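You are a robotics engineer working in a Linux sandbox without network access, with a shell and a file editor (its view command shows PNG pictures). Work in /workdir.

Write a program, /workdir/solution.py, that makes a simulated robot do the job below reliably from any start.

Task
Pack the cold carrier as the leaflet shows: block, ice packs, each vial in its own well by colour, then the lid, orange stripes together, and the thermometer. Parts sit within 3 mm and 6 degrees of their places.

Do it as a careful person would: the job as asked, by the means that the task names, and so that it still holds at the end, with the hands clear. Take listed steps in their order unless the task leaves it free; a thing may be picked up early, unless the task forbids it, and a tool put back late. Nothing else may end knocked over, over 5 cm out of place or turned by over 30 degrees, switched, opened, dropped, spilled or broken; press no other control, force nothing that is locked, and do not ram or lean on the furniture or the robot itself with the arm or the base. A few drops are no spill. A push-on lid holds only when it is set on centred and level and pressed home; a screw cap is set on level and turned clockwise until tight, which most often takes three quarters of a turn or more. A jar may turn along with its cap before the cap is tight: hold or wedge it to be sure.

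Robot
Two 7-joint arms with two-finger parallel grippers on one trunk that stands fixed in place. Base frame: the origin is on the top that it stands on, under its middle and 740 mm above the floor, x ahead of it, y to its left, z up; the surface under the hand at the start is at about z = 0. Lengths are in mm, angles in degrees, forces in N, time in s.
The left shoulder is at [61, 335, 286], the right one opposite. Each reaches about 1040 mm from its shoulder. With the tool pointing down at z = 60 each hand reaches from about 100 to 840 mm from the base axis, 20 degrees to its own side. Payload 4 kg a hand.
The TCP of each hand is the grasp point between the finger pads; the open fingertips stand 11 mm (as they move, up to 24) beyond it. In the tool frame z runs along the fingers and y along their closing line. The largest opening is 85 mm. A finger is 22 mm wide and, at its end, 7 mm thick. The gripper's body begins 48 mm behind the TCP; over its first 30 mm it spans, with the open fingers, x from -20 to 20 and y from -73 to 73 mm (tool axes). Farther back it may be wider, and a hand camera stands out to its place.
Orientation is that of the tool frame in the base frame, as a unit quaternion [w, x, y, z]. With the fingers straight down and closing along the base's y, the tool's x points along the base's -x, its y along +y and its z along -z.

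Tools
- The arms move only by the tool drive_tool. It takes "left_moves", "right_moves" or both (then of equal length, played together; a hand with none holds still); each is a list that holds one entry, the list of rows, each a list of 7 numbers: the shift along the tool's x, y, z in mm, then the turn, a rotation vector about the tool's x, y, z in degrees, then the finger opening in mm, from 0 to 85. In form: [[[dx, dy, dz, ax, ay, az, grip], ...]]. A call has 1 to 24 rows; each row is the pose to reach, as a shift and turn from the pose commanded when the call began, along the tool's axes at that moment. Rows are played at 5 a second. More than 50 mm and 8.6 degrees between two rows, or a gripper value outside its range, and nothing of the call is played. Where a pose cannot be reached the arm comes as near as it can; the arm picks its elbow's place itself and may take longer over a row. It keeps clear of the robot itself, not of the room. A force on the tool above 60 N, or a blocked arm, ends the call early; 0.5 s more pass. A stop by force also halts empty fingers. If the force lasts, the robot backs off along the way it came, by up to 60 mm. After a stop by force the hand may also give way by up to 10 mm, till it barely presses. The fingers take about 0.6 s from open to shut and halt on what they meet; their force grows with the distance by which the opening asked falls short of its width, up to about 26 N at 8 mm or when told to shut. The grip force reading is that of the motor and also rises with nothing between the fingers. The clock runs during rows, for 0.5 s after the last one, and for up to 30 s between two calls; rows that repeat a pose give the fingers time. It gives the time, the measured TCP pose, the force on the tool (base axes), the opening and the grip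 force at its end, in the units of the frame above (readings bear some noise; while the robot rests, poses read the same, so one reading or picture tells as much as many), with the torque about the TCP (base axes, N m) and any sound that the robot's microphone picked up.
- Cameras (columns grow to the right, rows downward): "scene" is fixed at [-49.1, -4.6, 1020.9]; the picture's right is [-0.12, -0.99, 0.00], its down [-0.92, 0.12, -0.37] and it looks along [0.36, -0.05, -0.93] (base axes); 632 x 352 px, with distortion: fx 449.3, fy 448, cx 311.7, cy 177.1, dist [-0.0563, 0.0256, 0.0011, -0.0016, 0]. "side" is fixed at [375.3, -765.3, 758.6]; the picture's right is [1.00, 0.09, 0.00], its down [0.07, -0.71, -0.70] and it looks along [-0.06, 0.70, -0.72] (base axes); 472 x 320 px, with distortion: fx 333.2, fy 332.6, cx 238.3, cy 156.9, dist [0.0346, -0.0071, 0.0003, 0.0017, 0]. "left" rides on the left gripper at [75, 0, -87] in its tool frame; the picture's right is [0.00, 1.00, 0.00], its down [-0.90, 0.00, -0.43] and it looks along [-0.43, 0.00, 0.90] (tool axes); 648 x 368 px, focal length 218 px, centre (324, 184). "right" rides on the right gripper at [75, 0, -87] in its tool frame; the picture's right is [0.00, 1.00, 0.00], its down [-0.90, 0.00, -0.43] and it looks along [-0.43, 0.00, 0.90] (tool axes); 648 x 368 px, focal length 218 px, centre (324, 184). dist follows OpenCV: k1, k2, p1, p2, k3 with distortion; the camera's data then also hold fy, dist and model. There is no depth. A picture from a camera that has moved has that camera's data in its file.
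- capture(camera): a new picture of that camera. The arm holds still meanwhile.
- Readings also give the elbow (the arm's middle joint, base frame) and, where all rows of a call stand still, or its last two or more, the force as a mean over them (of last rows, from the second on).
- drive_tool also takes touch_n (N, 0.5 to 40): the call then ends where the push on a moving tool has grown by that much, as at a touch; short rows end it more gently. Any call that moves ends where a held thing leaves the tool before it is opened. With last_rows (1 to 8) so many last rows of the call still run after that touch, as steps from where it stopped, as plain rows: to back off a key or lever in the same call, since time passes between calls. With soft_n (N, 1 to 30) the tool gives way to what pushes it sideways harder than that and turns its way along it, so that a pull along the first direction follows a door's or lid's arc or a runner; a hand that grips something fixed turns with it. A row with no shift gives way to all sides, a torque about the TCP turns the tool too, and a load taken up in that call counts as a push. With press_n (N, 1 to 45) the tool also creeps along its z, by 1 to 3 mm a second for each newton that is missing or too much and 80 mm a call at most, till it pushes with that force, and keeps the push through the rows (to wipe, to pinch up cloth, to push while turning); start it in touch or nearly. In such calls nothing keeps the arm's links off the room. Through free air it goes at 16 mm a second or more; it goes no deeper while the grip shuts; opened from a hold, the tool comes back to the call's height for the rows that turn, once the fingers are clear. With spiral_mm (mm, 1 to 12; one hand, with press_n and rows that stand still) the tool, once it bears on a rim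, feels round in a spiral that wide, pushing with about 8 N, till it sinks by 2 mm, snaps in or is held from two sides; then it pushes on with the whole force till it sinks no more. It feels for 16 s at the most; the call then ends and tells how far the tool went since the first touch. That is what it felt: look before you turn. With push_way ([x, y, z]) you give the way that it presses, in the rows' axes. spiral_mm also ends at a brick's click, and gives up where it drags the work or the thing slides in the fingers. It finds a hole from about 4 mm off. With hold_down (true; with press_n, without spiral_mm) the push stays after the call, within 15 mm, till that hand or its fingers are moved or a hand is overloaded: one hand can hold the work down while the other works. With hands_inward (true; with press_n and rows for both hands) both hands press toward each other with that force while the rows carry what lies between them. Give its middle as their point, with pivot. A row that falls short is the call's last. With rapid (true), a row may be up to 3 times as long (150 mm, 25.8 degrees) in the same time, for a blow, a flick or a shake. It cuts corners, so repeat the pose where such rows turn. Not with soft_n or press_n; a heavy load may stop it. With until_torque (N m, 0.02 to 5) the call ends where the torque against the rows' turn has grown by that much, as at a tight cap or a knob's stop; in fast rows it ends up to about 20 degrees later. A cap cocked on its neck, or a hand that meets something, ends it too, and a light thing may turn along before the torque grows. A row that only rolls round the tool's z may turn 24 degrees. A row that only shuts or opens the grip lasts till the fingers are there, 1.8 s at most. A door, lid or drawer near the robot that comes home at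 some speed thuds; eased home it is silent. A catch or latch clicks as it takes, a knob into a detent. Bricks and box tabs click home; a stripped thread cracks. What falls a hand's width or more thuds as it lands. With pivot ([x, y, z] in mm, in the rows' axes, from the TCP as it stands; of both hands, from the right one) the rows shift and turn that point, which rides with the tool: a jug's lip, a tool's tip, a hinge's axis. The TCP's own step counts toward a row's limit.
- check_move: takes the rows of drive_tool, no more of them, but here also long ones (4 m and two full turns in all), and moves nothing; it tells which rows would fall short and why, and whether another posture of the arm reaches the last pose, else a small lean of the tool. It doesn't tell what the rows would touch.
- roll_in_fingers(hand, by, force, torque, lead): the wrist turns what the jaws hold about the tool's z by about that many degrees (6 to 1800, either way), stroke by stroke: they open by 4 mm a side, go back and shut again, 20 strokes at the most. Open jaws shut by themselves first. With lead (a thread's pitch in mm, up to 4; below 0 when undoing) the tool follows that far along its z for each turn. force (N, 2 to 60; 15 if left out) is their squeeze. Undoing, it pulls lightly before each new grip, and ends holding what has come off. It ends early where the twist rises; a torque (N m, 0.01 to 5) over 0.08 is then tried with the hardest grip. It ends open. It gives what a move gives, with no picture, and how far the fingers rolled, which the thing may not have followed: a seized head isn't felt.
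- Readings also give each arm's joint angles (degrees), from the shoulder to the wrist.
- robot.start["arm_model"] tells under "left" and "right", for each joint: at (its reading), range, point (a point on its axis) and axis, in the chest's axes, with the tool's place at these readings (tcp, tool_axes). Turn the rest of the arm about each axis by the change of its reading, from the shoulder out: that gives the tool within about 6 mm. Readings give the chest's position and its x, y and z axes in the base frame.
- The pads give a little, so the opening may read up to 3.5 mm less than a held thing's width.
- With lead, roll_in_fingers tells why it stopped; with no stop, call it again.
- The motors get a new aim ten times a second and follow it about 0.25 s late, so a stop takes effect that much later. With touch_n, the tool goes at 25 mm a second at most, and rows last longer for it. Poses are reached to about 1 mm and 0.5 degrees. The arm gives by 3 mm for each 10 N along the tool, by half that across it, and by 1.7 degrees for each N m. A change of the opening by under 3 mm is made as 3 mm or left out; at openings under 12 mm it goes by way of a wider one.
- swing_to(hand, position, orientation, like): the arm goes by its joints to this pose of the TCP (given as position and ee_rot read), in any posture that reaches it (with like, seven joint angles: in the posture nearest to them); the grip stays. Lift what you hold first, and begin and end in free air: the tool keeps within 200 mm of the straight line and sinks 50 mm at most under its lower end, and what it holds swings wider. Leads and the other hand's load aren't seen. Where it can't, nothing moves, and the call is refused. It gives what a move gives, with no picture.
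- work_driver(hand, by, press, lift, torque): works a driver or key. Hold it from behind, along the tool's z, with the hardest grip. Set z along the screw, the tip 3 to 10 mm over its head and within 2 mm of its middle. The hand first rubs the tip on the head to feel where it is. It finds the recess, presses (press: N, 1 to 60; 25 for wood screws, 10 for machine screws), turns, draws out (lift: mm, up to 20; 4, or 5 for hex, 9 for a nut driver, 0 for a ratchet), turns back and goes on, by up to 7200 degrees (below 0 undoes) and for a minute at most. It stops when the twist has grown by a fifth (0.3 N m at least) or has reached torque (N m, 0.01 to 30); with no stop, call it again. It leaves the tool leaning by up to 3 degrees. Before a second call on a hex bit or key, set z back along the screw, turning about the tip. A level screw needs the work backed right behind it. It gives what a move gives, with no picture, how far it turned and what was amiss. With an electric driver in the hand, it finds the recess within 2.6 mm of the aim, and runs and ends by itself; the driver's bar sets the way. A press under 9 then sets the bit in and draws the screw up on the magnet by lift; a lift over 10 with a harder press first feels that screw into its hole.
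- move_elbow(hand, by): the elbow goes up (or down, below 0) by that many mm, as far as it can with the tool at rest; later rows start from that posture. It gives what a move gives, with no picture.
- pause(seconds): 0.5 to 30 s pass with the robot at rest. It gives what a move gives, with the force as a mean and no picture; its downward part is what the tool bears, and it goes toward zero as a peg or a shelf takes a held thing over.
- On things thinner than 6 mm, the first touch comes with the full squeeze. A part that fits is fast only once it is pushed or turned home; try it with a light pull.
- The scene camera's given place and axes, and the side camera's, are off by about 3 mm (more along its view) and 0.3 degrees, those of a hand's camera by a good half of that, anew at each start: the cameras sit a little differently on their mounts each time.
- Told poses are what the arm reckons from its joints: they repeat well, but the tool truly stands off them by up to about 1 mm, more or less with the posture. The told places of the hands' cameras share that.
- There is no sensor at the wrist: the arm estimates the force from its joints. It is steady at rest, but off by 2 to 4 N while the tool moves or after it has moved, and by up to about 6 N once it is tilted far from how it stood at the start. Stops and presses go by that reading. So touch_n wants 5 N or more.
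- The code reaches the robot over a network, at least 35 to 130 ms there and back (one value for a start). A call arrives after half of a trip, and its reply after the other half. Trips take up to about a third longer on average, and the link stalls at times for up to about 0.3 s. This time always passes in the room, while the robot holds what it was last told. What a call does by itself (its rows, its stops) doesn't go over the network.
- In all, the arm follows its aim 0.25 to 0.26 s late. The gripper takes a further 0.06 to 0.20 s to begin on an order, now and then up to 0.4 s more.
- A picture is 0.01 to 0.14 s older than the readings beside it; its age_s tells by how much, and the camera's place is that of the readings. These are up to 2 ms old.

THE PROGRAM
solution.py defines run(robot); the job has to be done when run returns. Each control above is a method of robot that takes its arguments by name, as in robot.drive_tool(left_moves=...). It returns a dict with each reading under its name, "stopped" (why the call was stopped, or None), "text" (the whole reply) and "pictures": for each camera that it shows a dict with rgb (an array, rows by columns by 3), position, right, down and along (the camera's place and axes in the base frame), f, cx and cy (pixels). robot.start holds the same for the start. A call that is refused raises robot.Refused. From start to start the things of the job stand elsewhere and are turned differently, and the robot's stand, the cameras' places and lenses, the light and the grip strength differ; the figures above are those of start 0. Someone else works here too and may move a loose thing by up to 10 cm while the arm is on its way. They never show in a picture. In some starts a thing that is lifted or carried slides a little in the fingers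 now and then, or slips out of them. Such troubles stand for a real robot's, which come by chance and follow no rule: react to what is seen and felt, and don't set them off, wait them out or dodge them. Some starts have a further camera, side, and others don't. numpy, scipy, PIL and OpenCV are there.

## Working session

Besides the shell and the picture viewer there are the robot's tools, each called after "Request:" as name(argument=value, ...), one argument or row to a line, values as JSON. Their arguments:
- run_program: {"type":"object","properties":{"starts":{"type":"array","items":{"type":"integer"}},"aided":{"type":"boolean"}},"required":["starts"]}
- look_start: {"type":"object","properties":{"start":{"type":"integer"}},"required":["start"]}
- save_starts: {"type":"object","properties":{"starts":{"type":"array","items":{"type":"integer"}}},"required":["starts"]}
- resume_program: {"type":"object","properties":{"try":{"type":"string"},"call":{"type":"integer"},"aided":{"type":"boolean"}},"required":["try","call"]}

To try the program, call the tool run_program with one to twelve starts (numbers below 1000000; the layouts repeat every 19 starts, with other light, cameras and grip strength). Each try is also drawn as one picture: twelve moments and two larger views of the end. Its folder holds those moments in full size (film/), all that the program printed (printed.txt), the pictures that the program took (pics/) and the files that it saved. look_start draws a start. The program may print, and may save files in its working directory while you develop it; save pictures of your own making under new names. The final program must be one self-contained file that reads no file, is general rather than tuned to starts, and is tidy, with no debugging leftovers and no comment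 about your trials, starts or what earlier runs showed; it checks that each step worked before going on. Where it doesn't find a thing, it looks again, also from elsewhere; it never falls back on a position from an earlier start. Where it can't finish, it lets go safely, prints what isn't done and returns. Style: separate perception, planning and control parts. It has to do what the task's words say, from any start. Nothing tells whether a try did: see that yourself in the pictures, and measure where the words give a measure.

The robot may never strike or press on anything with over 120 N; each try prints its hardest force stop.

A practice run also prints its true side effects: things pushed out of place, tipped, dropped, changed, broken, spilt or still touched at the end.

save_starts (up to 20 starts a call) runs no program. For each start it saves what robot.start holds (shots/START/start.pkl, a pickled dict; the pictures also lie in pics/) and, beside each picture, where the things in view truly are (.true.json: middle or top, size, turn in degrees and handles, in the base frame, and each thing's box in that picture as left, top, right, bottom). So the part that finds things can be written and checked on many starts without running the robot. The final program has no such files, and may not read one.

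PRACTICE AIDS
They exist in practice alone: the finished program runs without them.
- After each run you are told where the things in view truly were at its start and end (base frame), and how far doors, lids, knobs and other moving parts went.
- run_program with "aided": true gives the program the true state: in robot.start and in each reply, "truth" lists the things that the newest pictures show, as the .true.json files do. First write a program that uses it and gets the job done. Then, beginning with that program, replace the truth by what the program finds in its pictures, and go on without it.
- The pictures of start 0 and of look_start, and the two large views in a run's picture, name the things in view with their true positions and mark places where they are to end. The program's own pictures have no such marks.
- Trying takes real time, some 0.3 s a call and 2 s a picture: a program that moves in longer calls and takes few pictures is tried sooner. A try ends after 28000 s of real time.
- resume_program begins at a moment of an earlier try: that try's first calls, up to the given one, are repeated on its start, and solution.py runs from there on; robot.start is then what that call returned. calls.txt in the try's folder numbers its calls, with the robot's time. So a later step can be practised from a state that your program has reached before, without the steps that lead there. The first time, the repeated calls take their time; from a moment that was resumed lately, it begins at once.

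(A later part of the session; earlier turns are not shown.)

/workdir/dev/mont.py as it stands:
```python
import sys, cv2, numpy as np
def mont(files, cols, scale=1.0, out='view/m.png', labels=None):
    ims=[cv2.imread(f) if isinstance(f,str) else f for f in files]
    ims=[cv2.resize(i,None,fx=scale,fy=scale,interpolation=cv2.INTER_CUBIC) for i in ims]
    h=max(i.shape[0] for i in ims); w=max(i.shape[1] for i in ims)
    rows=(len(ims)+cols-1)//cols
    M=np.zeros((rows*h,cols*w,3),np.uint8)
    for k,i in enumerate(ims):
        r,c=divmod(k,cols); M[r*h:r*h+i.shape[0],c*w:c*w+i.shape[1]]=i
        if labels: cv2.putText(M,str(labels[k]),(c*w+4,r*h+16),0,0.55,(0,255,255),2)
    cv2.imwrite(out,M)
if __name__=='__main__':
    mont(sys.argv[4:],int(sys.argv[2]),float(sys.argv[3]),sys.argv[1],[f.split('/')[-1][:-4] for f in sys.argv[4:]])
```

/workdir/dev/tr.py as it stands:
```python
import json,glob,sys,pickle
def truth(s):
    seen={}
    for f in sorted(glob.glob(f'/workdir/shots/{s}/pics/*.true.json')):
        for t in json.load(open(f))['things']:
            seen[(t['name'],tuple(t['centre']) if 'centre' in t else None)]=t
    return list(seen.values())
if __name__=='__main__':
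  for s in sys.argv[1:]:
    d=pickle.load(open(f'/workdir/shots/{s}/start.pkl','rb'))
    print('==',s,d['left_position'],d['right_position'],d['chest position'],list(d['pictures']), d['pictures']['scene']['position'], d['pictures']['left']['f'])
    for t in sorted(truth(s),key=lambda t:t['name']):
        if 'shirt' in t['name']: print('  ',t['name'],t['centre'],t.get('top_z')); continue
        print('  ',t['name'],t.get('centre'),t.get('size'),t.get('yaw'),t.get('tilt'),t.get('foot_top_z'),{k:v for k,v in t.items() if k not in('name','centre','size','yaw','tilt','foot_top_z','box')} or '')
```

Request:
look_start(
  start=12,
)

```text
time_s: 0.0
left_position: [461.8, 553.1, 275.2]
left_ee_rot: [0.001, 0.001, 1.0, 0.0]
left_ft_force: [0.0, 0.0, 0.0]
left_torque: [0.0, 0.0, 0.0]
left_gripper_width: 85.1
left_grasp_force: 0.1
left_joint angles: [-6.1, 23.9, 34.6, 85.7, -13.8, 74.6, -137.9]
left_elbow: [231.8, 354.8, 668.9]
right_position: [374.9, 29.7, 316.5]
right_ee_rot: [0.0, 0.0, 1.0, 0.001]
right_ft_force: [0.0, 0.0, 0.0]
right_torque: [0.0, 0.0, 0.0]
right_gripper_width: 85.1
right_grasp_force: 0.0
right_joint angles: [49.3, 23.3, 1.1, 75.1, -0.5, 81.5, 131.8]
right_elbow: [173.1, -206.9, 671.9]
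chest position: [0.0, 0.1, 285.8]
chest axes: [[1.0, 0.0, 0.0], [0.0, 1.0, 0.0], [0.0, 0.0, 1.0]]
pictures: runs/002_start12/pics/000_scene.png, runs/002_start12/pics/000_right.png, runs/002_start12/pics/000_left.png, runs/002_start12/pics/000_side.png
```

```bash
cd /workdir; python3 -c "
import sys; sys.path.insert(0,'dev')
from mont import mont
mont([f'shots/{i}/pics/000_right.png' for i in (2,3,9,10,11,12,16,18,7)],3,1,'view/a.png',(2,3,9,10,11,12,16,18,7))
mont([f'shots/{i}/pics/000_side.png' for i in range(0,16)],4,1,'view/b.png',list(range(0,16)))
"
```

```text
(no output)
```

View /workdir/view/a.png

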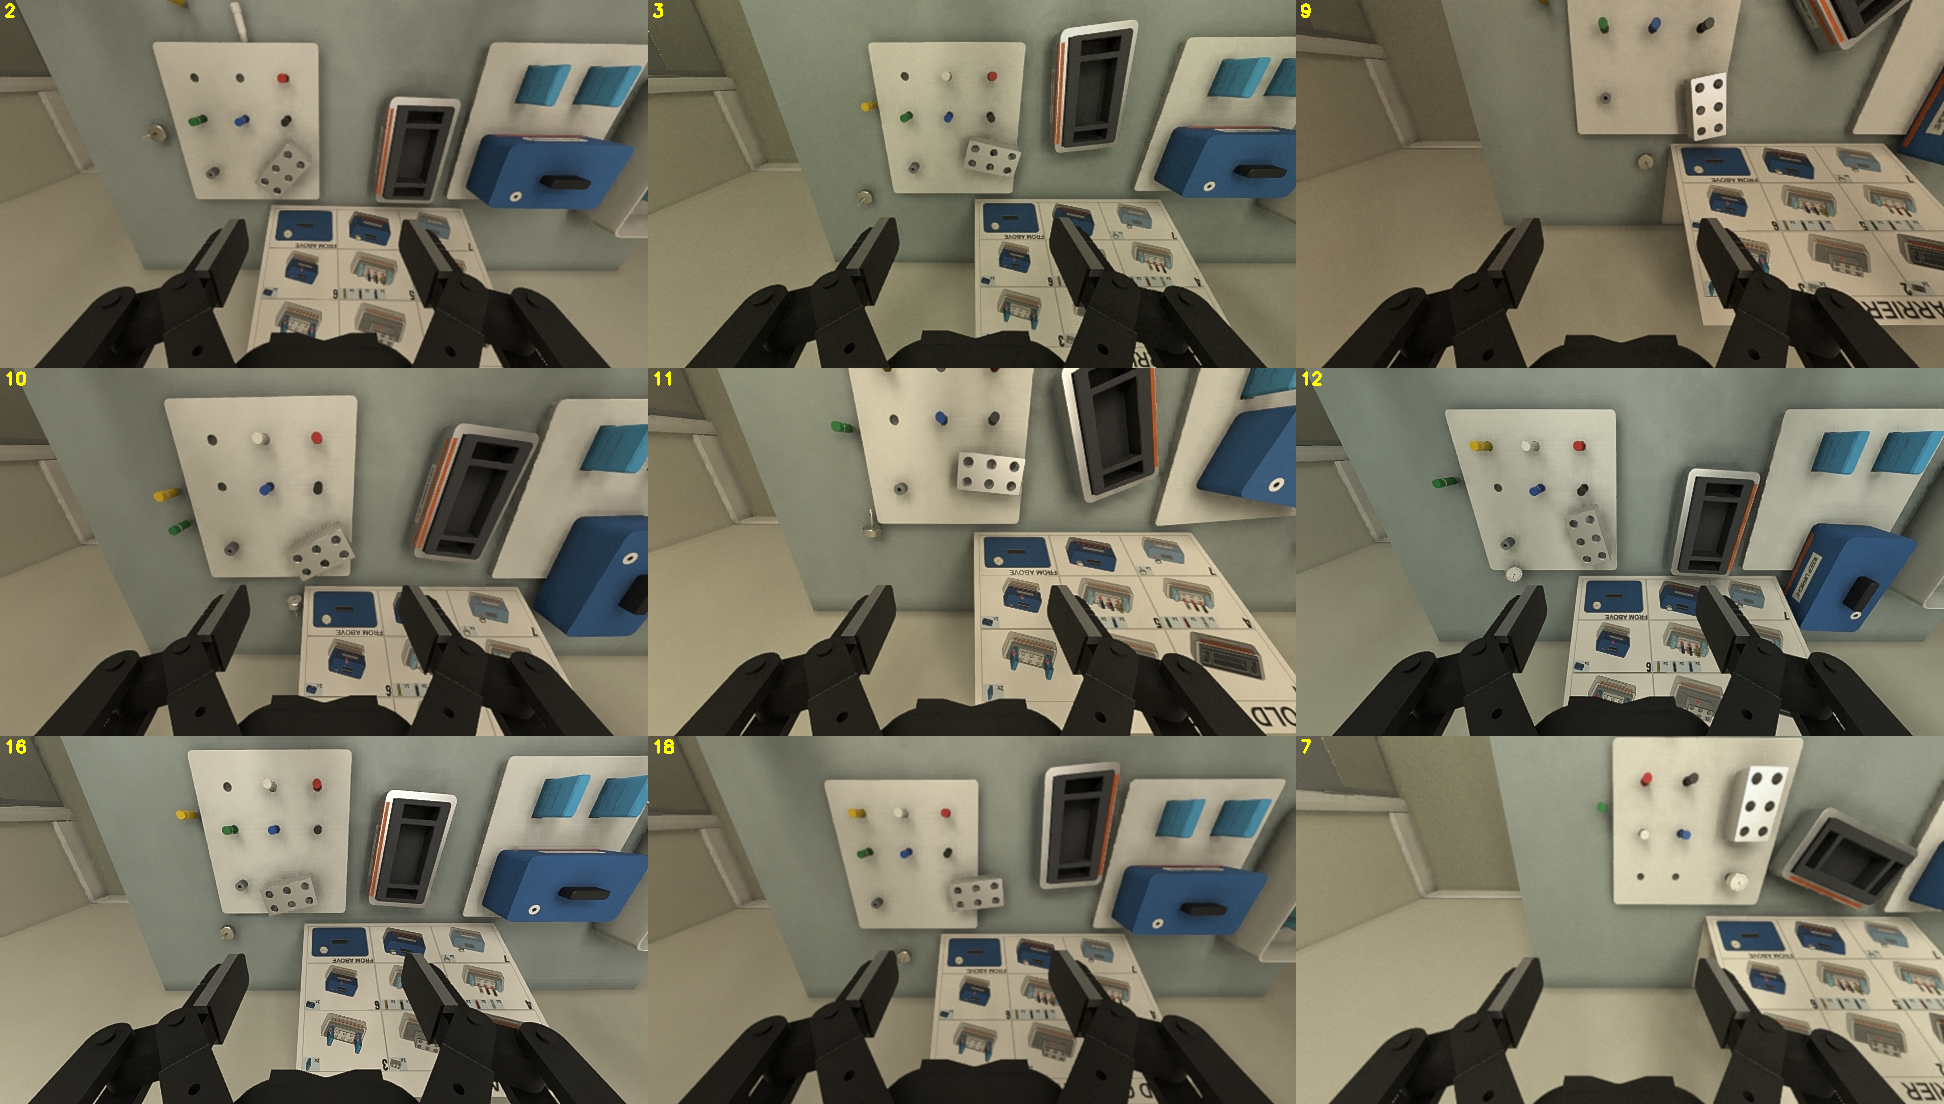

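View /workdir/view/b.png

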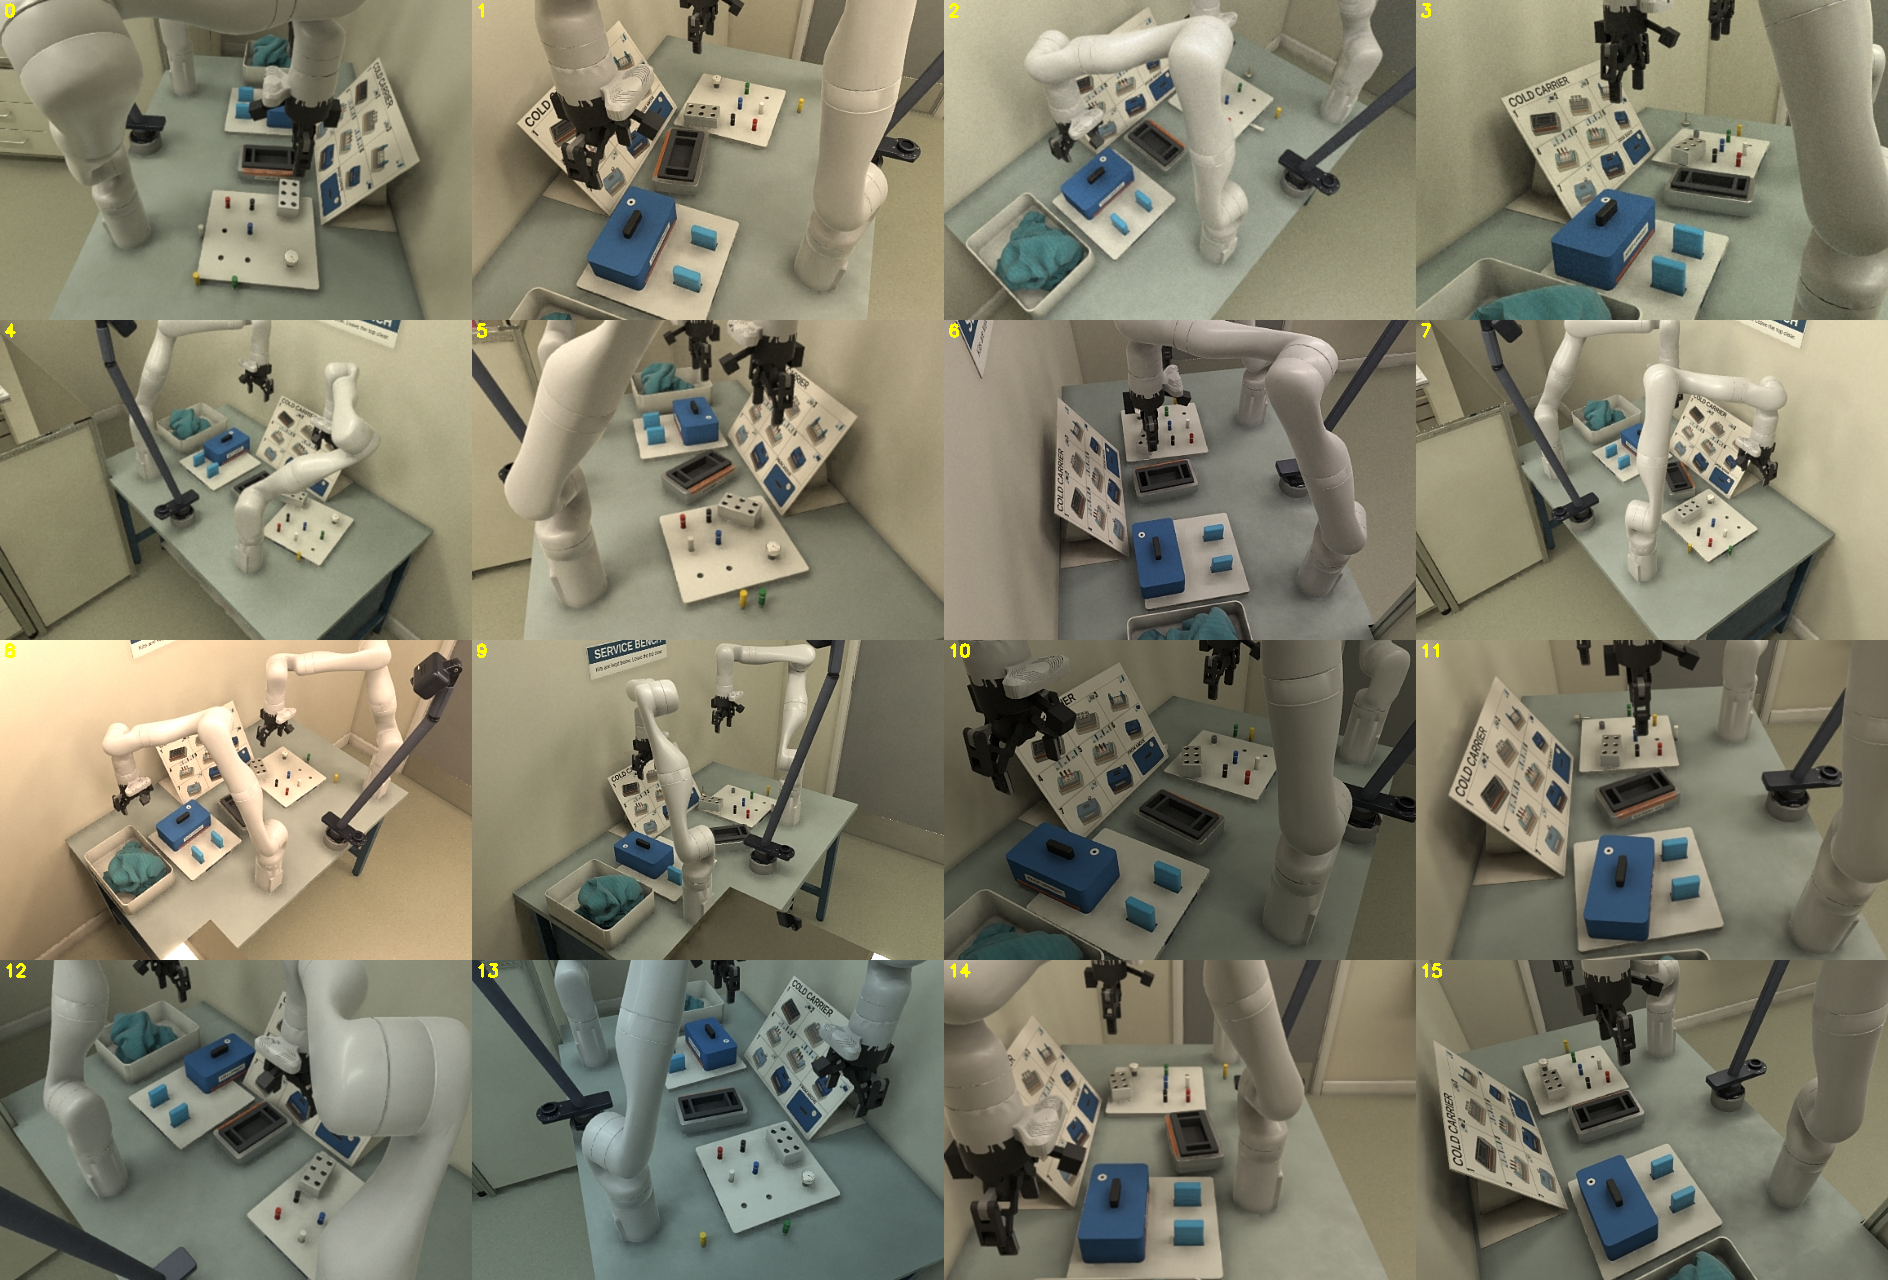

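```bash
cd /workdir; cat > dev/lib0.py <<'E'
import numpy as np, cv2, pickle, time
from scipy.spatial.transform import Rotation as Rot
def q2R(q): return Rot.from_quat([q[1],q[2],q[3],q[0]]).as_matrix()
def Rz(a): return Rot.from_euler('z',a,degrees=True).as_matrix()
def Ry(a): return Rot.from_euler('y',a,degrees=True).as_matrix()
def Rx(a): return Rot.from_euler('x',a,degrees=True).as_matrix()
DOWN=np.diag([-1.,1,-1])
CAM=np.array([75.,0,-87]); CAL=np.array([-0.43,0,0.903])
class B:
    def __init__(s,robot):
        s.r=robot; s.last=robot.start; s.grip={h:min(85,robot.start[h+'_gripper_width']) for h in('left','right')}; s.n=0
    def pose(s,h): return np.array(s.last[h+'_position'],float), q2R(s.last[h+'_ee_rot'])
    def rows(s,h,p,R,g,step=45,hold=0):
        p0,R0=s.pose(h)
        d=R0.T@(np.array(p,float)-p0); rv=np.degrees(Rot.from_matrix(R0.T@R).as_rotvec())
        n=int(max(1,np.ceil(np.linalg.norm(d)/step),np.ceil(np.linalg.norm(rv)/8.0)))
        rows=[[*(d*k/n),*(rv*k/n),g] for k in range(1,n+1)]
        rows+= [rows[-1]]*hold
        return [[float(x) for x in r] for r in rows]
    def go(s,h,p,R=None,g=None,step=45,hold=0,**kw):
        if R is None: R=s.pose(h)[1]
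        if g is not None: s.grip[h]=g
        while True:
            rows=s.rows(h,p,R,s.grip[h],step,hold)
            s.last=s.r.drive_tool(**{h+'_moves':[rows[:24]]},**kw)
            if len(rows)<=24 or s.last['stopped']: break
        p1,R1=s.pose(h)
        print('go',h,np.round(p,1),'->',p1,'rot err %.2f'%np.degrees(Rot.from_matrix(R1.T@R).magnitude()),s.last['stopped'],'F',s.last[h+'_ft_force'],'w',s.last[h+'_gripper_width'],s.last[h+'_grasp_force'],'t',s.last['time_s'])
        return s.last
    def cap(s,c,name=None):
        r=s.r.capture(camera=c); s.last={**s.last,**r}
        pic=dict(r['pictures'][c]); pic['truth']=r.get('truth'); pic['read']={k:v for k,v in r.items() if k not in('pictures','truth')}
        pickle.dump(pic,open('p%03d_%s.pkl'%(s.n,name or c),'wb')); s.n+=1
        return pic
    def look(s,h,target,dist,R,name=None):
        cam=np.array(target,float)-dist*(R@CAL)
        s.go(h,cam-R@CAM,R,hold=1)
        return s.cap(h,name)
E
cat dev/lib0.py > solution.py; cat >> solution.py <<'E'
def run(robot):
    b=B(robot)
    t=time.time()
    r=b.go('left',[380,330,330],DOWN)
    print(r['text']); print(list(r), list(r['pictures']), time.time()-t)
    n=np.array([-0.81,0,0.59]); u=np.array([0.59,0,0.81]); c=np.array([644,-50,133.])
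    R=Ry(-12)@DOWN
    b.go('right',[450,-200,330],R)
    for j,(y,v) in enumerate([(-120,-30),(0,-30),(120,-30),(120,60),(0,60),(-120,60),(-120,-110),(0,-110),(120,-110)]):
        # aim so that the fingertips are 30 mm off the sheet
        tgt=c+u*v+np.array([0,y,0])
        R=Ry(-40)@DOWN
        p=tgt+n*45+u*45
        b.go('right',p,R,hold=1); b.cap('right','leaf')
    b.go('right',[450,-50,300],DOWN)
    for yaw in (0,90,-90):
        b.look('right',[408,-63,50],170,Rz(yaw)@DOWN,'base')
    b.go('right',[450,-200,250],DOWN)
    b.look('right',[458,-204,58],160,DOWN,'block')
    b.look('right',[458,-204,58],160,Rz(90)@DOWN,'block')
    b.look('right',[458,-204,58],160,Ry(25)@DOWN,'block')
    b.look('right',[462,-383,52],150,DOWN,'thermo')
    b.look('right',[330,-270,52],160,DOWN,'vials')
    b.look('right',[290,-420,52],160,DOWN,'vials')
    b.go('right',[400,-350,330],DOWN)
    b.look('left',[447,208,100],190,DOWN,'lid')
    b.look('left',[307,208,60],180,DOWN,'ice')
    b.look('left',[307,208,60],180,Rz(80)@DOWN,'ice')
    b.go('left',[380,330,330],DOWN)
    b.cap('scene')
E
```

```text
(no output)
```

Request:
run_program(
  starts=[0],
  aided=true,
)

```text
start 0: the program ran to its end; ended at 58 s after 49 calls; force stops 0; side effects: none; picture: runs/003_start0/film.png
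truly, at the start (base frame, mm): cold carrier base middle [408.0, -63.0, 26.0], turned 1.0 degrees; cold block middle [458.0, -204.0, 37.0], turned 87.0 degrees; cold carrier lid middle [447.0, 208.0, 63.0], turned -90.0 degrees; frozen vial middle [362.0, -233.0, 29.0], turned -90.0 degrees; frozen vial middle [362.0, -308.0, 29.0], turned -90.0 degrees; frozen vial middle [337.0, -446.0, 25.0], turned 2.0 degrees; frozen vial middle [297.0, -233.0, 29.0], turned -90.0 degrees; frozen vial middle [240.0, -323.0, 25.0], turned 106.0 degrees; frozen vial middle [251.0, -446.0, 25.0], turned -2.0 degrees; ice pack middle [307.0, 258.0, 37.0], turned -90.0 degrees; ice pack middle [307.0, 158.0, 37.0], turned -90.0 degrees; dial thermometer middle [462.0, -383.0, 28.0], turned -90.0 degrees; vial board middle [387.0, -308.0, 19.0], turned -90.0 degrees; ice pack board middle [387.0, 208.0, 8.0], turned -90.0 degrees; cold carrier leaflet middle [644.0, -50.0, 133.0], turned -90.0 degrees; teal t-shirt middle [404.0, 480.0, 49.0], its own corners (two of the hem, then the upper outer ends) [[413.0, 387.0, 10.0], [385.0, 490.0, 7.0], [534.0, 399.0, 17.0], [344.0, 412.0, 6.0]], the middle of its top edge [436.0, 589.0, 10.0], 12% lying open
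truly, at the end (base frame, mm): cold carrier base middle [408.0, -63.0, 26.0], turned 1.0 degrees; cold block middle [458.0, -204.0, 37.0], turned 87.0 degrees; cold carrier lid middle [447.0, 208.0, 63.0], turned -90.0 degrees; frozen vial middle [362.0, -233.0, 29.0], turned -90.0 degrees; frozen vial middle [362.0, -308.0, 29.0], turned -90.0 degrees; frozen vial middle [337.0, -446.0, 25.0], turned 2.0 degrees; frozen vial middle [297.0, -233.0, 29.0], turned -90.0 degrees; frozen vial middle [240.0, -323.0, 25.0], turned 106.0 degrees; frozen vial middle [251.0, -446.0, 25.0], turned -2.0 degrees; ice pack middle [307.0, 258.0, 37.0], turned -90.0 degrees; ice pack middle [307.0, 158.0, 37.0], turned -90.0 degrees; dial thermometer middle [462.0, -383.0, 28.0], turned -90.0 degrees; teal t-shirt middle [404.0, 480.0, 49.0], its own corners (two of the hem, then the upper outer ends) [[413.0, 387.0, 10.0], [385.0, 490.0, 7.0], [534.0, 399.0, 17.0], [344.0, 412.0, 6.0]], the middle of its top edge [436.0, 589.0, 10.0], 12% lying open; vial board middle [387.0, -308.0, 19.0], turned -90.0 degrees; ice pack board middle [387.0, 208.0, 8.0], turned -90.0 degrees; laundry basket middle [427.0, 488.0, 43.0], turned 0.0 degrees
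 [616.4  70.  171.7] -> [616.8  69.5 172. ] rot err 0.17 None F [-0.5, -1.1, 1.0] w 85.1 0.1 t 8.9
go right [669.5  70.  244.6] -> [669.8  70.1 244.9] rot err 0.26 None F [-2.1, -1.9, 0.5] w 85.1 0.1 t 10.2
go right [669.5 -50.  244.6] -> [669.1 -50.2 244.2] rot err 0.27 None F [-1.5, 1.0, 0.7] w 85.1 0.0 t 11.7
go right [ 669.5 -170.   244.6] -> [ 669.8 -170.1  245.1] rot err 0.43 None F [-1.2, -0.5, 0.3] w 85.1 0.1 t 13.3
go right [ 569.2 -170.   106.9] -> [ 569.8 -168.9  106.2] rot err 0.24 None F [0.6, -1.1, 1.1] w 85.1 0.1 t 15.2
go right [569.2 -50.  106.9] -> [569.4 -50.  106.9] rot err 0.21 None F [-0.7, -0.5, -0.8] w 85.1 0.0 t 16.6
go right [569.2  70.  106.9] -> [569.5  69.5 106.7] rot err 0.20 None F [-2.2, -0.2, 2.1] w 85.1 0.0 t 18.2
go right [450 -50 300] -> [450.7 -50.4 300.4] rot err 0.53 None F [0.7, -1.7, 1.1] w 85.1 0.0 t 20.1
go right [409.9 -63.  116.5] -> [408.8 -63.7 116.2] rot err 0.53 None F [0.7, -0.9, 1.2] w 85.1 0.1 t 21.9
go right [408.  -61.1 116.5] -> [408.8 -61.8 117.1] rot err 0.20 None F [-0.2, 0.0, 0.6] w 85.1 0.2 t 25.1
go right [408.  -64.9 116.5] -> [407.4 -64.7 116.2] rot err 0.34 None F [0.3, -1.1, 2.0] w 85.1 0.1 t 30.6
go right [ 450 -200  250] -> [ 450.8 -199.8  250.1] rot err 0.43 None F [-0.5, -1.7, 0.3] w 85.1 0.0 t 33.6
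go right [ 464.2 -204.   115.5] -> [ 462.9 -204.4  115.4] rot err 0.41 None F [-0.2, -2.1, 2.5] w 85.1 0.1 t 35.2
go right [ 458.  -197.8  115.5] -> [ 458.4 -198.   115.1] rot err 4.96 None F [0.0, -1.5, 1.0] w 85.1 0.1 t 38.7
go right [ 487.9 -204.   107.5] -> [ 488.  -204.2  107.7] rot err 0.42 None F [-0.3, -0.5, 0.3] w 85.1 0.1 t 41.9
go right [ 472.5 -383.   100.5] -> [ 471.6 -383.3  100.5] rot err 0.28 None F [-0.7, -0.5, 1.4] w 85.1 0.1 t 43.7
go right [ 336.2 -270.   109.5] -> [ 336.3 -269.8  110.5] rot err 0.20 None F [0.3, -3.1, 1.2] w 85.1 0.0 t 45.4
go right [ 296.2 -420.   109.5] -> [ 296.7 -420.5  109.4] rot err 0.36 None F [0.6, -0.9, 2.2] w 85.1 0.1 t 47.0
go right [ 400 -350  330] -> [ 399.5 -348.5  329.6] rot err 0.34 None F [-0.2, -2.6, 0.6] w 85.1 0.0 t 48.9
go left [440.3 208.  184.6] -> [440.1 207.5 184.7] rot err 0.16 None F [-0.5, -1.5, -0.6] w 85.1 0.1 t 50.7
go left [304.6 208.  135.5] -> [304.3 209.  135.8] rot err 0.16 None F [1.2, -1.9, 0.4] w 85.1 0.1 t 52.3
go left [306.6 205.6 135.5] -> [306.7 205.4 134.6] rot err 0.23 None F [-0.1, -2.0, -0.2] w 85.1 0.0 t 55.4
go left [380 330 330] -> [380.9 329.9 330.6] rot err 0.36 None F [0.1, -2.1, -2.1] w 85.1 0.1 t 58.2
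```

```bash
cd /workdir; ls -R runs/003_start0 | head -120; head -40 runs/003_start0/printed.txt; head -8 runs/003_start0/calls.txt
```

```text
runs/003_start0:
calls.txt
film
film.png
p000_leaf.pkl
p001_leaf.pkl
p002_leaf.pkl
p003_leaf.pkl
p004_leaf.pkl
p005_leaf.pkl
p006_leaf.pkl
p007_leaf.pkl
p008_leaf.pkl
p009_base.pkl
p010_base.pkl
p011_base.pkl
p012_block.pkl
p013_block.pkl
p014_block.pkl
p015_thermo.pkl
p016_vials.pkl
p017_vials.pkl
p018_lid.pkl
p019_ice.pkl
p020_ice.pkl
p021_scene.pkl
pics
printed.txt
solution.py

runs/003_start0/film:
00_0s.png
01_6s.png
02_12s.png
03_17s.png
04_22s.png
05_31s.png
06_39s.png
07_44s.png
08_49s.png
09_55s.png
10_58s.png
11_58s.png

runs/003_start0/pics:
000_left.json
000_left.png
000_right.json
000_right.png
000_scene.json
000_scene.png
000_side.json
000_side.png
005_right.json
005_right.png
007_right.json
007_right.png
009_right.json
009_right.png
011_right.json
011_right.png
014_right.json
014_right.png
016_right.json
016_right.png
018_right.json
018_right.png
020_right.json
020_right.png
023_right.json
023_right.png
027_right.json
027_right.png
029_right.json
029_right.png
032_right.json
032_right.png
035_right.json
035_right.png
038_right.json
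038_right.png
040_right.json
040_right.png
043_right.json
043_right.png
045_right.json
045_right.png
047_right.json
047_right.png
051_left.json
051_left.png
053_left.json
053_left.png
056_left.json
056_left.png
058_scene.json
058_scene.png
go left [380 330 330] -> [379.8 329.9 329.9] rot err 0.00 None F [1.2, -2.2, 0.7] w 85.1 0.1 t 2.5
time_s: 2.5
left_position: [379.8, 329.9, 329.9]
left_ee_rot: [0.0, 0.0, 1.0, 0.0]
left_ft_force: [1.2, -2.2, 0.7]
left_torque: [0.47, 0.08, -0.1]
left_gripper_width: 85.1
left_grasp_force: 0.1
left_joint angles: [-53.4, 5.5, -57.5, 99.3, 4.8, 77.8, 175.1]
left_elbow: [74.0, 362.9, 705.0]
right_position: [446.3, -310.4, 311.3]
right_ee_rot: [0.0, 0.001, 1.0, 0.0]
right_ft_force: [-0.4, -0.6, 1.4]
right_torque: [0.04, -0.06, -0.01]
right_gripper_width: 85.1
right_grasp_force: 0.1
right_joint angles: [-48.6, 37.0, -89.3, 91.5, 37.0, 88.4, 138.2]
right_elbow: [215.1, -524.0, 625.9]
left joints allow a turn about the tool's z of: [0.0, -350.0]
chest position: [-0.1, 0.2, 285.9]
chest axes: [[1.0, 0.0, 0.0], [0.0, 1.0, 0.0], [0.0, 0.0, 1.0]]
['stopped', 'text', 'time_s', 'left_position', 'left_ee_rot', 'left_ft_force', 'left_torque', 'left_gripper_width', 'left_grasp_force', 'left_joint angles', 'left_elbow', 'right_position', 'right_ee_rot', 'right_ft_force', 'right_torque', 'right_gripper_width', 'right_grasp_force', 'right_joint angles', 'right_elbow', "left joints allow a turn about the tool's z of", 'chest position', 'chest axes', 'truth', 'pictures'] [] 2.0149593353271484
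go right [ 450 -200  330] -> [ 449.5 -199.9  330.1] rot err 0.51 None F [-0.2, -0.8, 2.0] w 85.1 0.0 t 3.6
go right [ 616.4 -170.   171.7] -> [ 616.8 -168.   172.7] rot err 0.42 None F [-0.5, -0.5, -0.2] w 85.1 0.1 t 5.7
go right [616.4 -50.  171.7] -> [616.6 -50.  171.2] rot err 0.29 None F [-1.9, -1.5, -0.6] w 85.1 0.1 t 7.3
go right [616.4  70.  171.7] -> [616.8  69.5 172. ] rot err 0.17 None F [-0.5, -1.1, 1.0] w 85.1 0.1 t 8.9
go right [669.5  70.  244.6] -> [669.8  70.1 244.9] rot err 0.26 None F [-2.1, -1.9, 0.5] w 85.1 0.1 t 10.2
go right [669.5 -50.  244.6] -> [669.1 -50.2 244.2] rot err 0.27 None F [-1.5, 1.0, 0.7] w 85.1 0.0 t 11.7
go right [ 669.5 -170.   244.6] -> [ 669.8 -170.1  245.1] rot err 0.43 None F [-1.2, -0.5, 0.3] w 85.1 0.1 t 13.3
go right [ 569.2 -170.   106.9] -> [ 569.8 -168.9  106.2] rot err 0.24 None F [0.6, -1.1, 1.1] w 85.1 0.1 t 15.2
go right [569.2 -50.  106.9] -> [569.4 -50.  106.9] rot err 0.21 None F [-0.7, -0.5, -0.8] w 85.1 0.0 t 16.6
go right [569.2  70.  106.9] -> [569.5  69.5 106.7] rot err 0.20 None F [-2.2, -0.2, 2.1] w 85.1 0.0 t 18.2
go right [450 -50 300] -> [450.7 -50.4 300.4] rot err 0.53 None F [0.7, -1.7, 1.1] w 85.1 0.0 t 20.1
go right [409.9 -63.  116.5] -> [408.8 -63.7 116.2] rot err 0.53 None F [0.7, -0.9, 1.2] w 85.1 0.1 t 21.9
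go right [408.  -61.1 116.5] -> [408.8 -61.8 117.1] rot err 0.20 None F [-0.2, 0.0, 0.6] w 85.1 0.2 t 25.1
go right [408.  -64.9 116.5] -> [407.4 -64.7 116.2] rot err 0.34 None F [0.3, -1.1, 2.0] w 85.1 0.1 t 30.6
go right [ 450 -200  250] -> [ 450.8 -199.8  250.1] rot err 0.43 None F [-0.5, -1.7, 0.3] w 85.1 0.0 t 33.6
go right [ 464.2 -204.   115.5] -> [ 462.9 -204.4  115.4] rot err 0.41 None F [-0.2, -2.1, 2.5] w 85.1 0.1 t 35.2
go right [ 458.  -197.8  115.5] -> [ 458.4 -198.   115.1] rot err 4.96 None F [0.0, -1.5, 1.0] w 85.1 0.1 t 38.7
go right [ 487.9 -204.   107.5] -> [ 488.  -204.2  107.7] rot err 0.42 None F [-0.3, -0.5, 0.3] w 85.1 0.1 t 41.9
1 2.5 s drive_tool
2 3.6 s drive_tool
3 5.7 s drive_tool
4 5.8 s capture
5 7.3 s drive_tool
6 7.4 s capture
7 8.9 s drive_tool
8 9.0 s capture
```

```bash
cd /workdir; cat > dev/pk.py <<'E'
import pickle,glob,cv2,numpy as np,sys
sys.path.insert(0,'/workdir/dev')
from mont import mont
def load(run,pat='*'):
    fs=sorted(glob.glob(f'/workdir/runs/{run}*/p[0-9]*{pat}.pkl'))
    return [dict(pickle.load(open(f,'rb')),file=f) for f in fs]
def bgr(p): return np.ascontiguousarray(p['rgb'][:,:,::-1])
def rect(p,o,u,v,W,H,s):
    """picture of the plane o + a u + b v, a in +-W/2, b in +-H/2, s px per mm"""
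    a,b=np.meshgrid((np.arange(int(W*s))+.5)/s-W/2,H/2-(np.arange(int(H*s))+.5)/s)
    P=np.array(o)+a[...,None]*np.array(u)+b[...,None]*np.array(v)-p['position']
    z=P@p['along']; x=P@p['right']/z*p['f']+p['cx']; y=P@p['down']/z*p['f']+p['cy']
    return cv2.remap(bgr(p),x.astype('f4')-.5,y.astype('f4')-.5,cv2.INTER_CUBIC)
E
python3 -c "
import sys; sys.path.insert(0,'dev')
from pk import *
P=load('003','leaf')
mont([bgr(p)[::-1,::-1] for p in P],3,1,'view/a.png')
P=load('003')[9:21]
mont([bgr(p) for p in P],3,1,'view/b.png')
"
```

```text
(no output)
```

View /workdir/view/a.png

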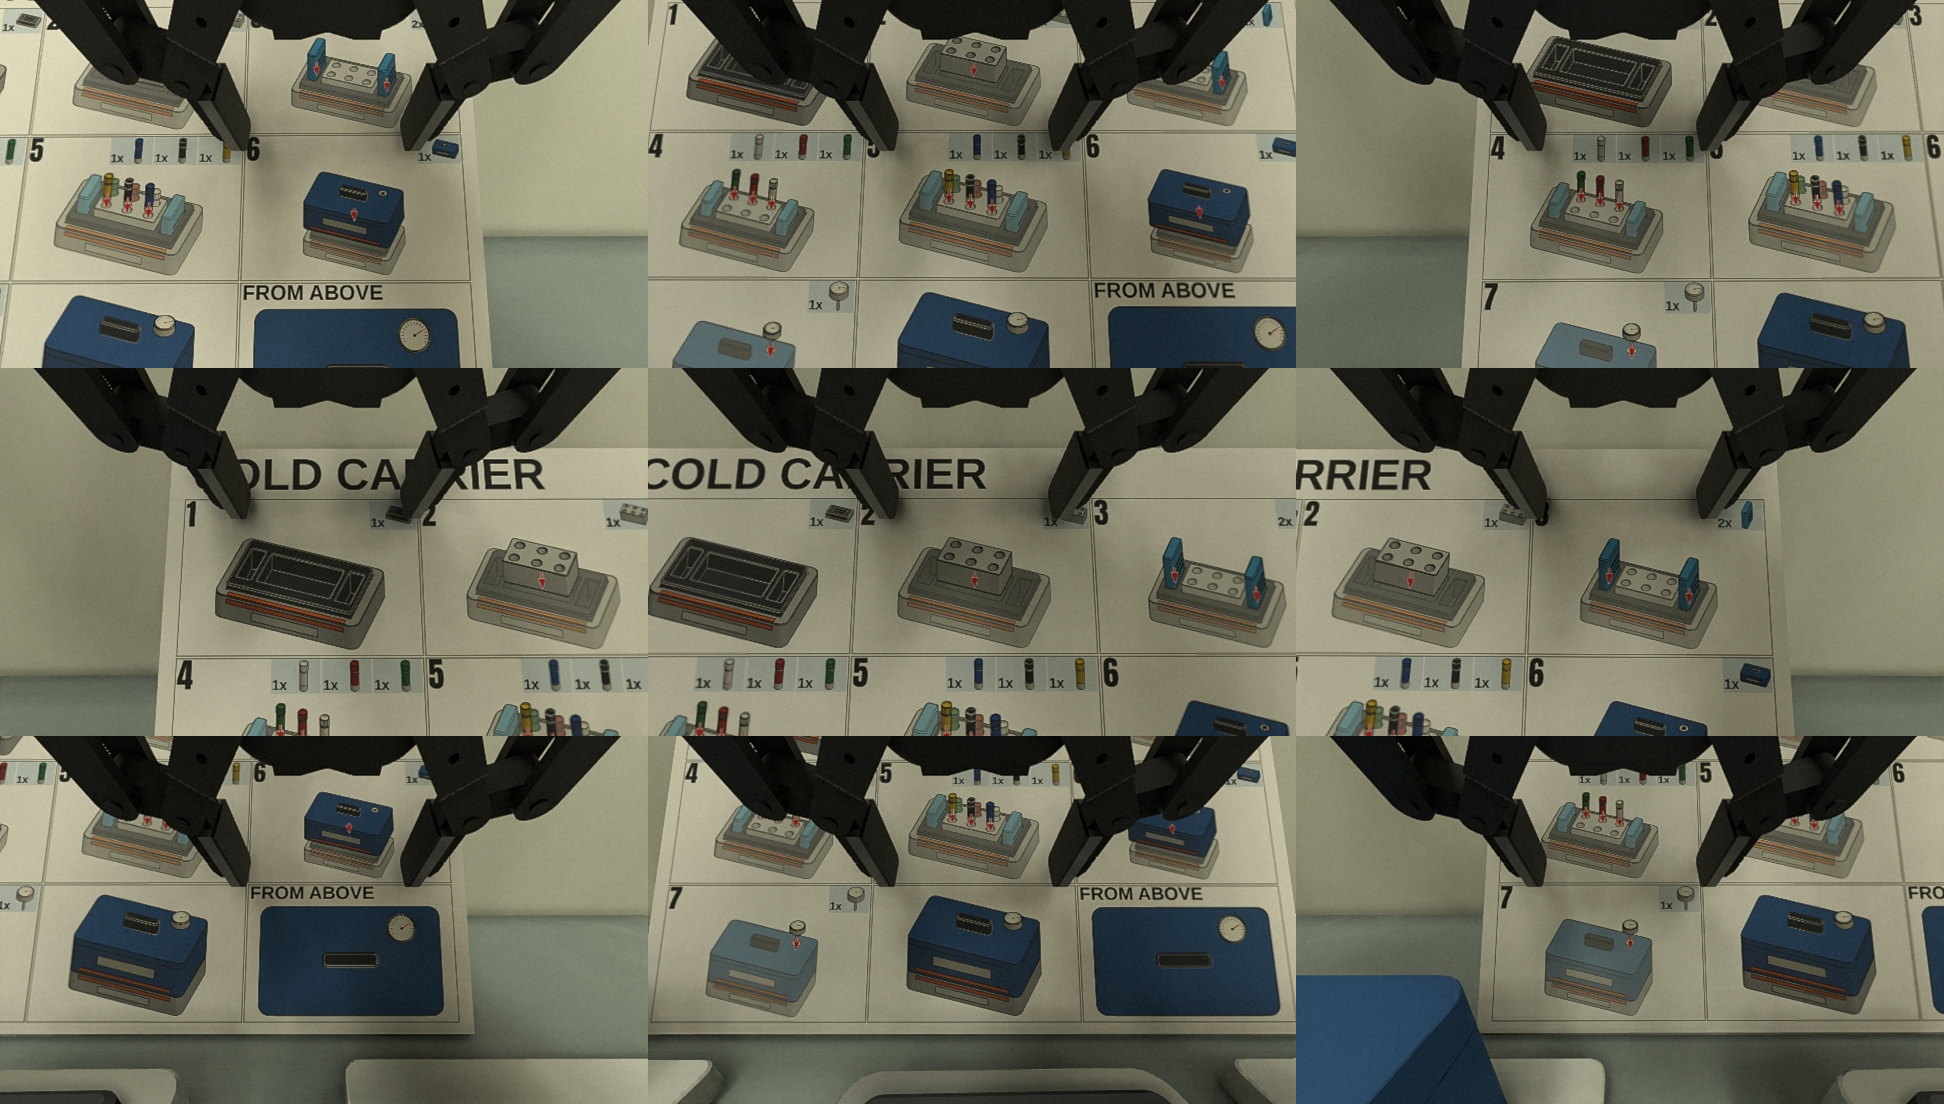

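View /workdir/view/b.png

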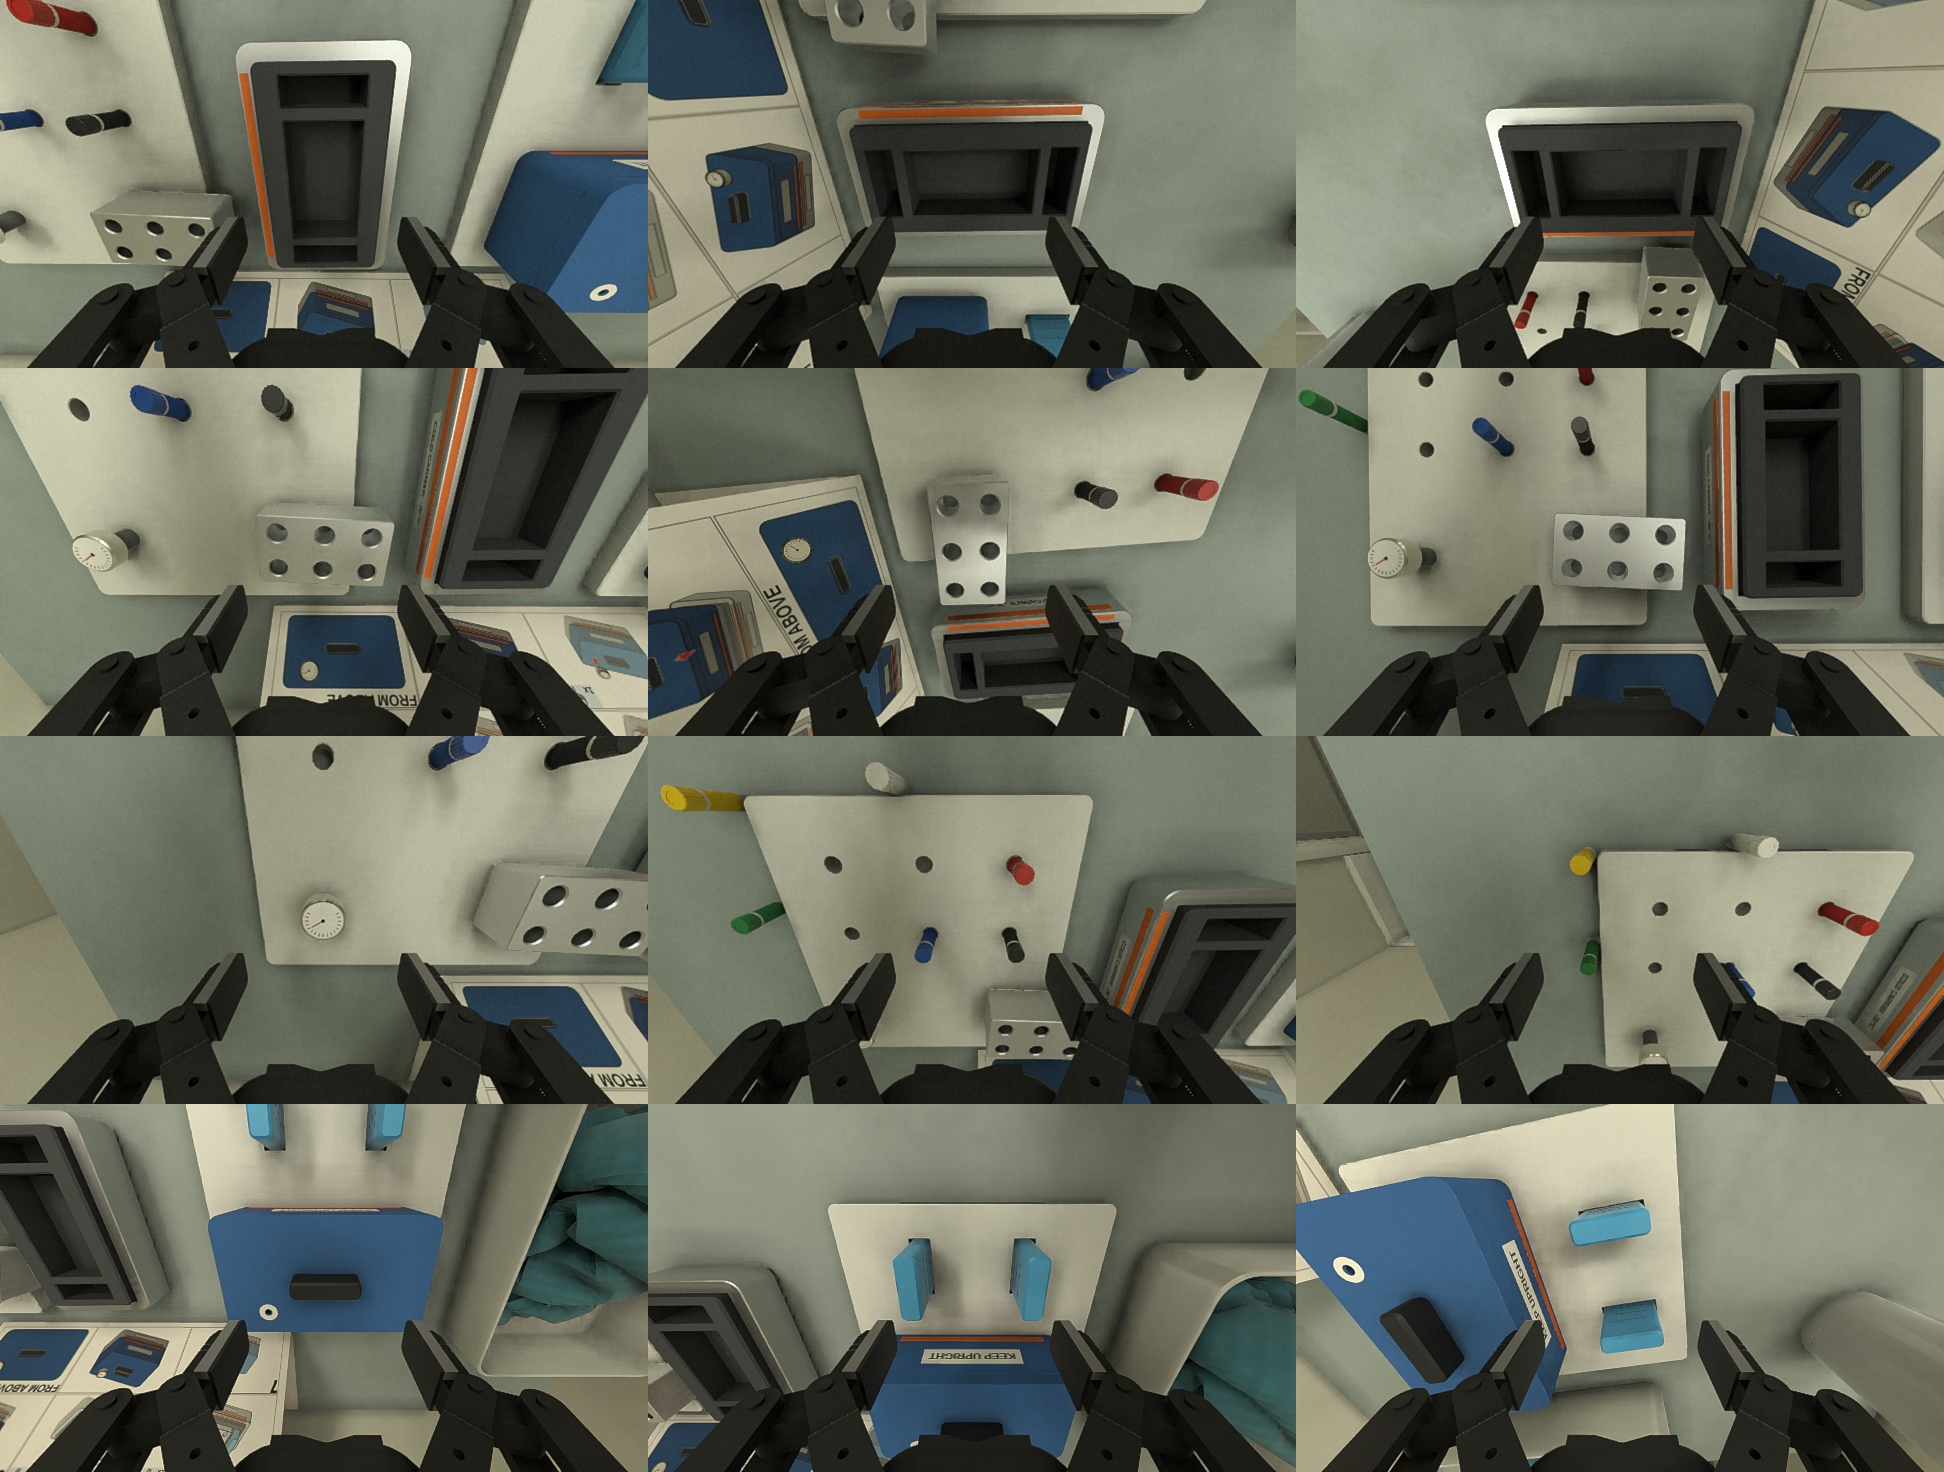

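```bash
cd /workdir; python3 -c "
import sys; sys.path.insert(0,'dev')
from pk import *
from tr import truth
P=load('003','leaf')
u=np.array([0.588,0,0.809]); c=np.array([644,-50,133.]); r=np.array([0,-1.,0])
ims=[rect(P[2],c+u*-12-r*135,r,u,140,100,6),rect(P[1],c+u*-12,r,u,140,100,6),rect(P[3],c+u*75-r*135,r,u,140,100,6),rect(P[5],c+u*75+r*135,r,u,140,100,6),rect(P[7],c+u*-105,r,u,140,100,6),rect(P[6],c+u*-105+r*135,r,u,140,100,6)]
mont(ims,2,1,'view/a.png')
ims=[];L=[]
for s in range(19):
    d=pickle.load(open(f'shots/{s}/start.pkl','rb'))
    T=[t for t in truth(s) if 'leaflet' in t['name']]
    c=np.array(T[0]['centre'] if T else [644,150,133.])
    for cam in ('right','left'):
        ims.append(rect(d['pictures'][cam],c+u*-5-r*65,r,u,280,90,1.7)); L.append(f'{s}{cam}')
mont(ims,4,1,'view/b.png',L)
"
```

```text
(no output)
```

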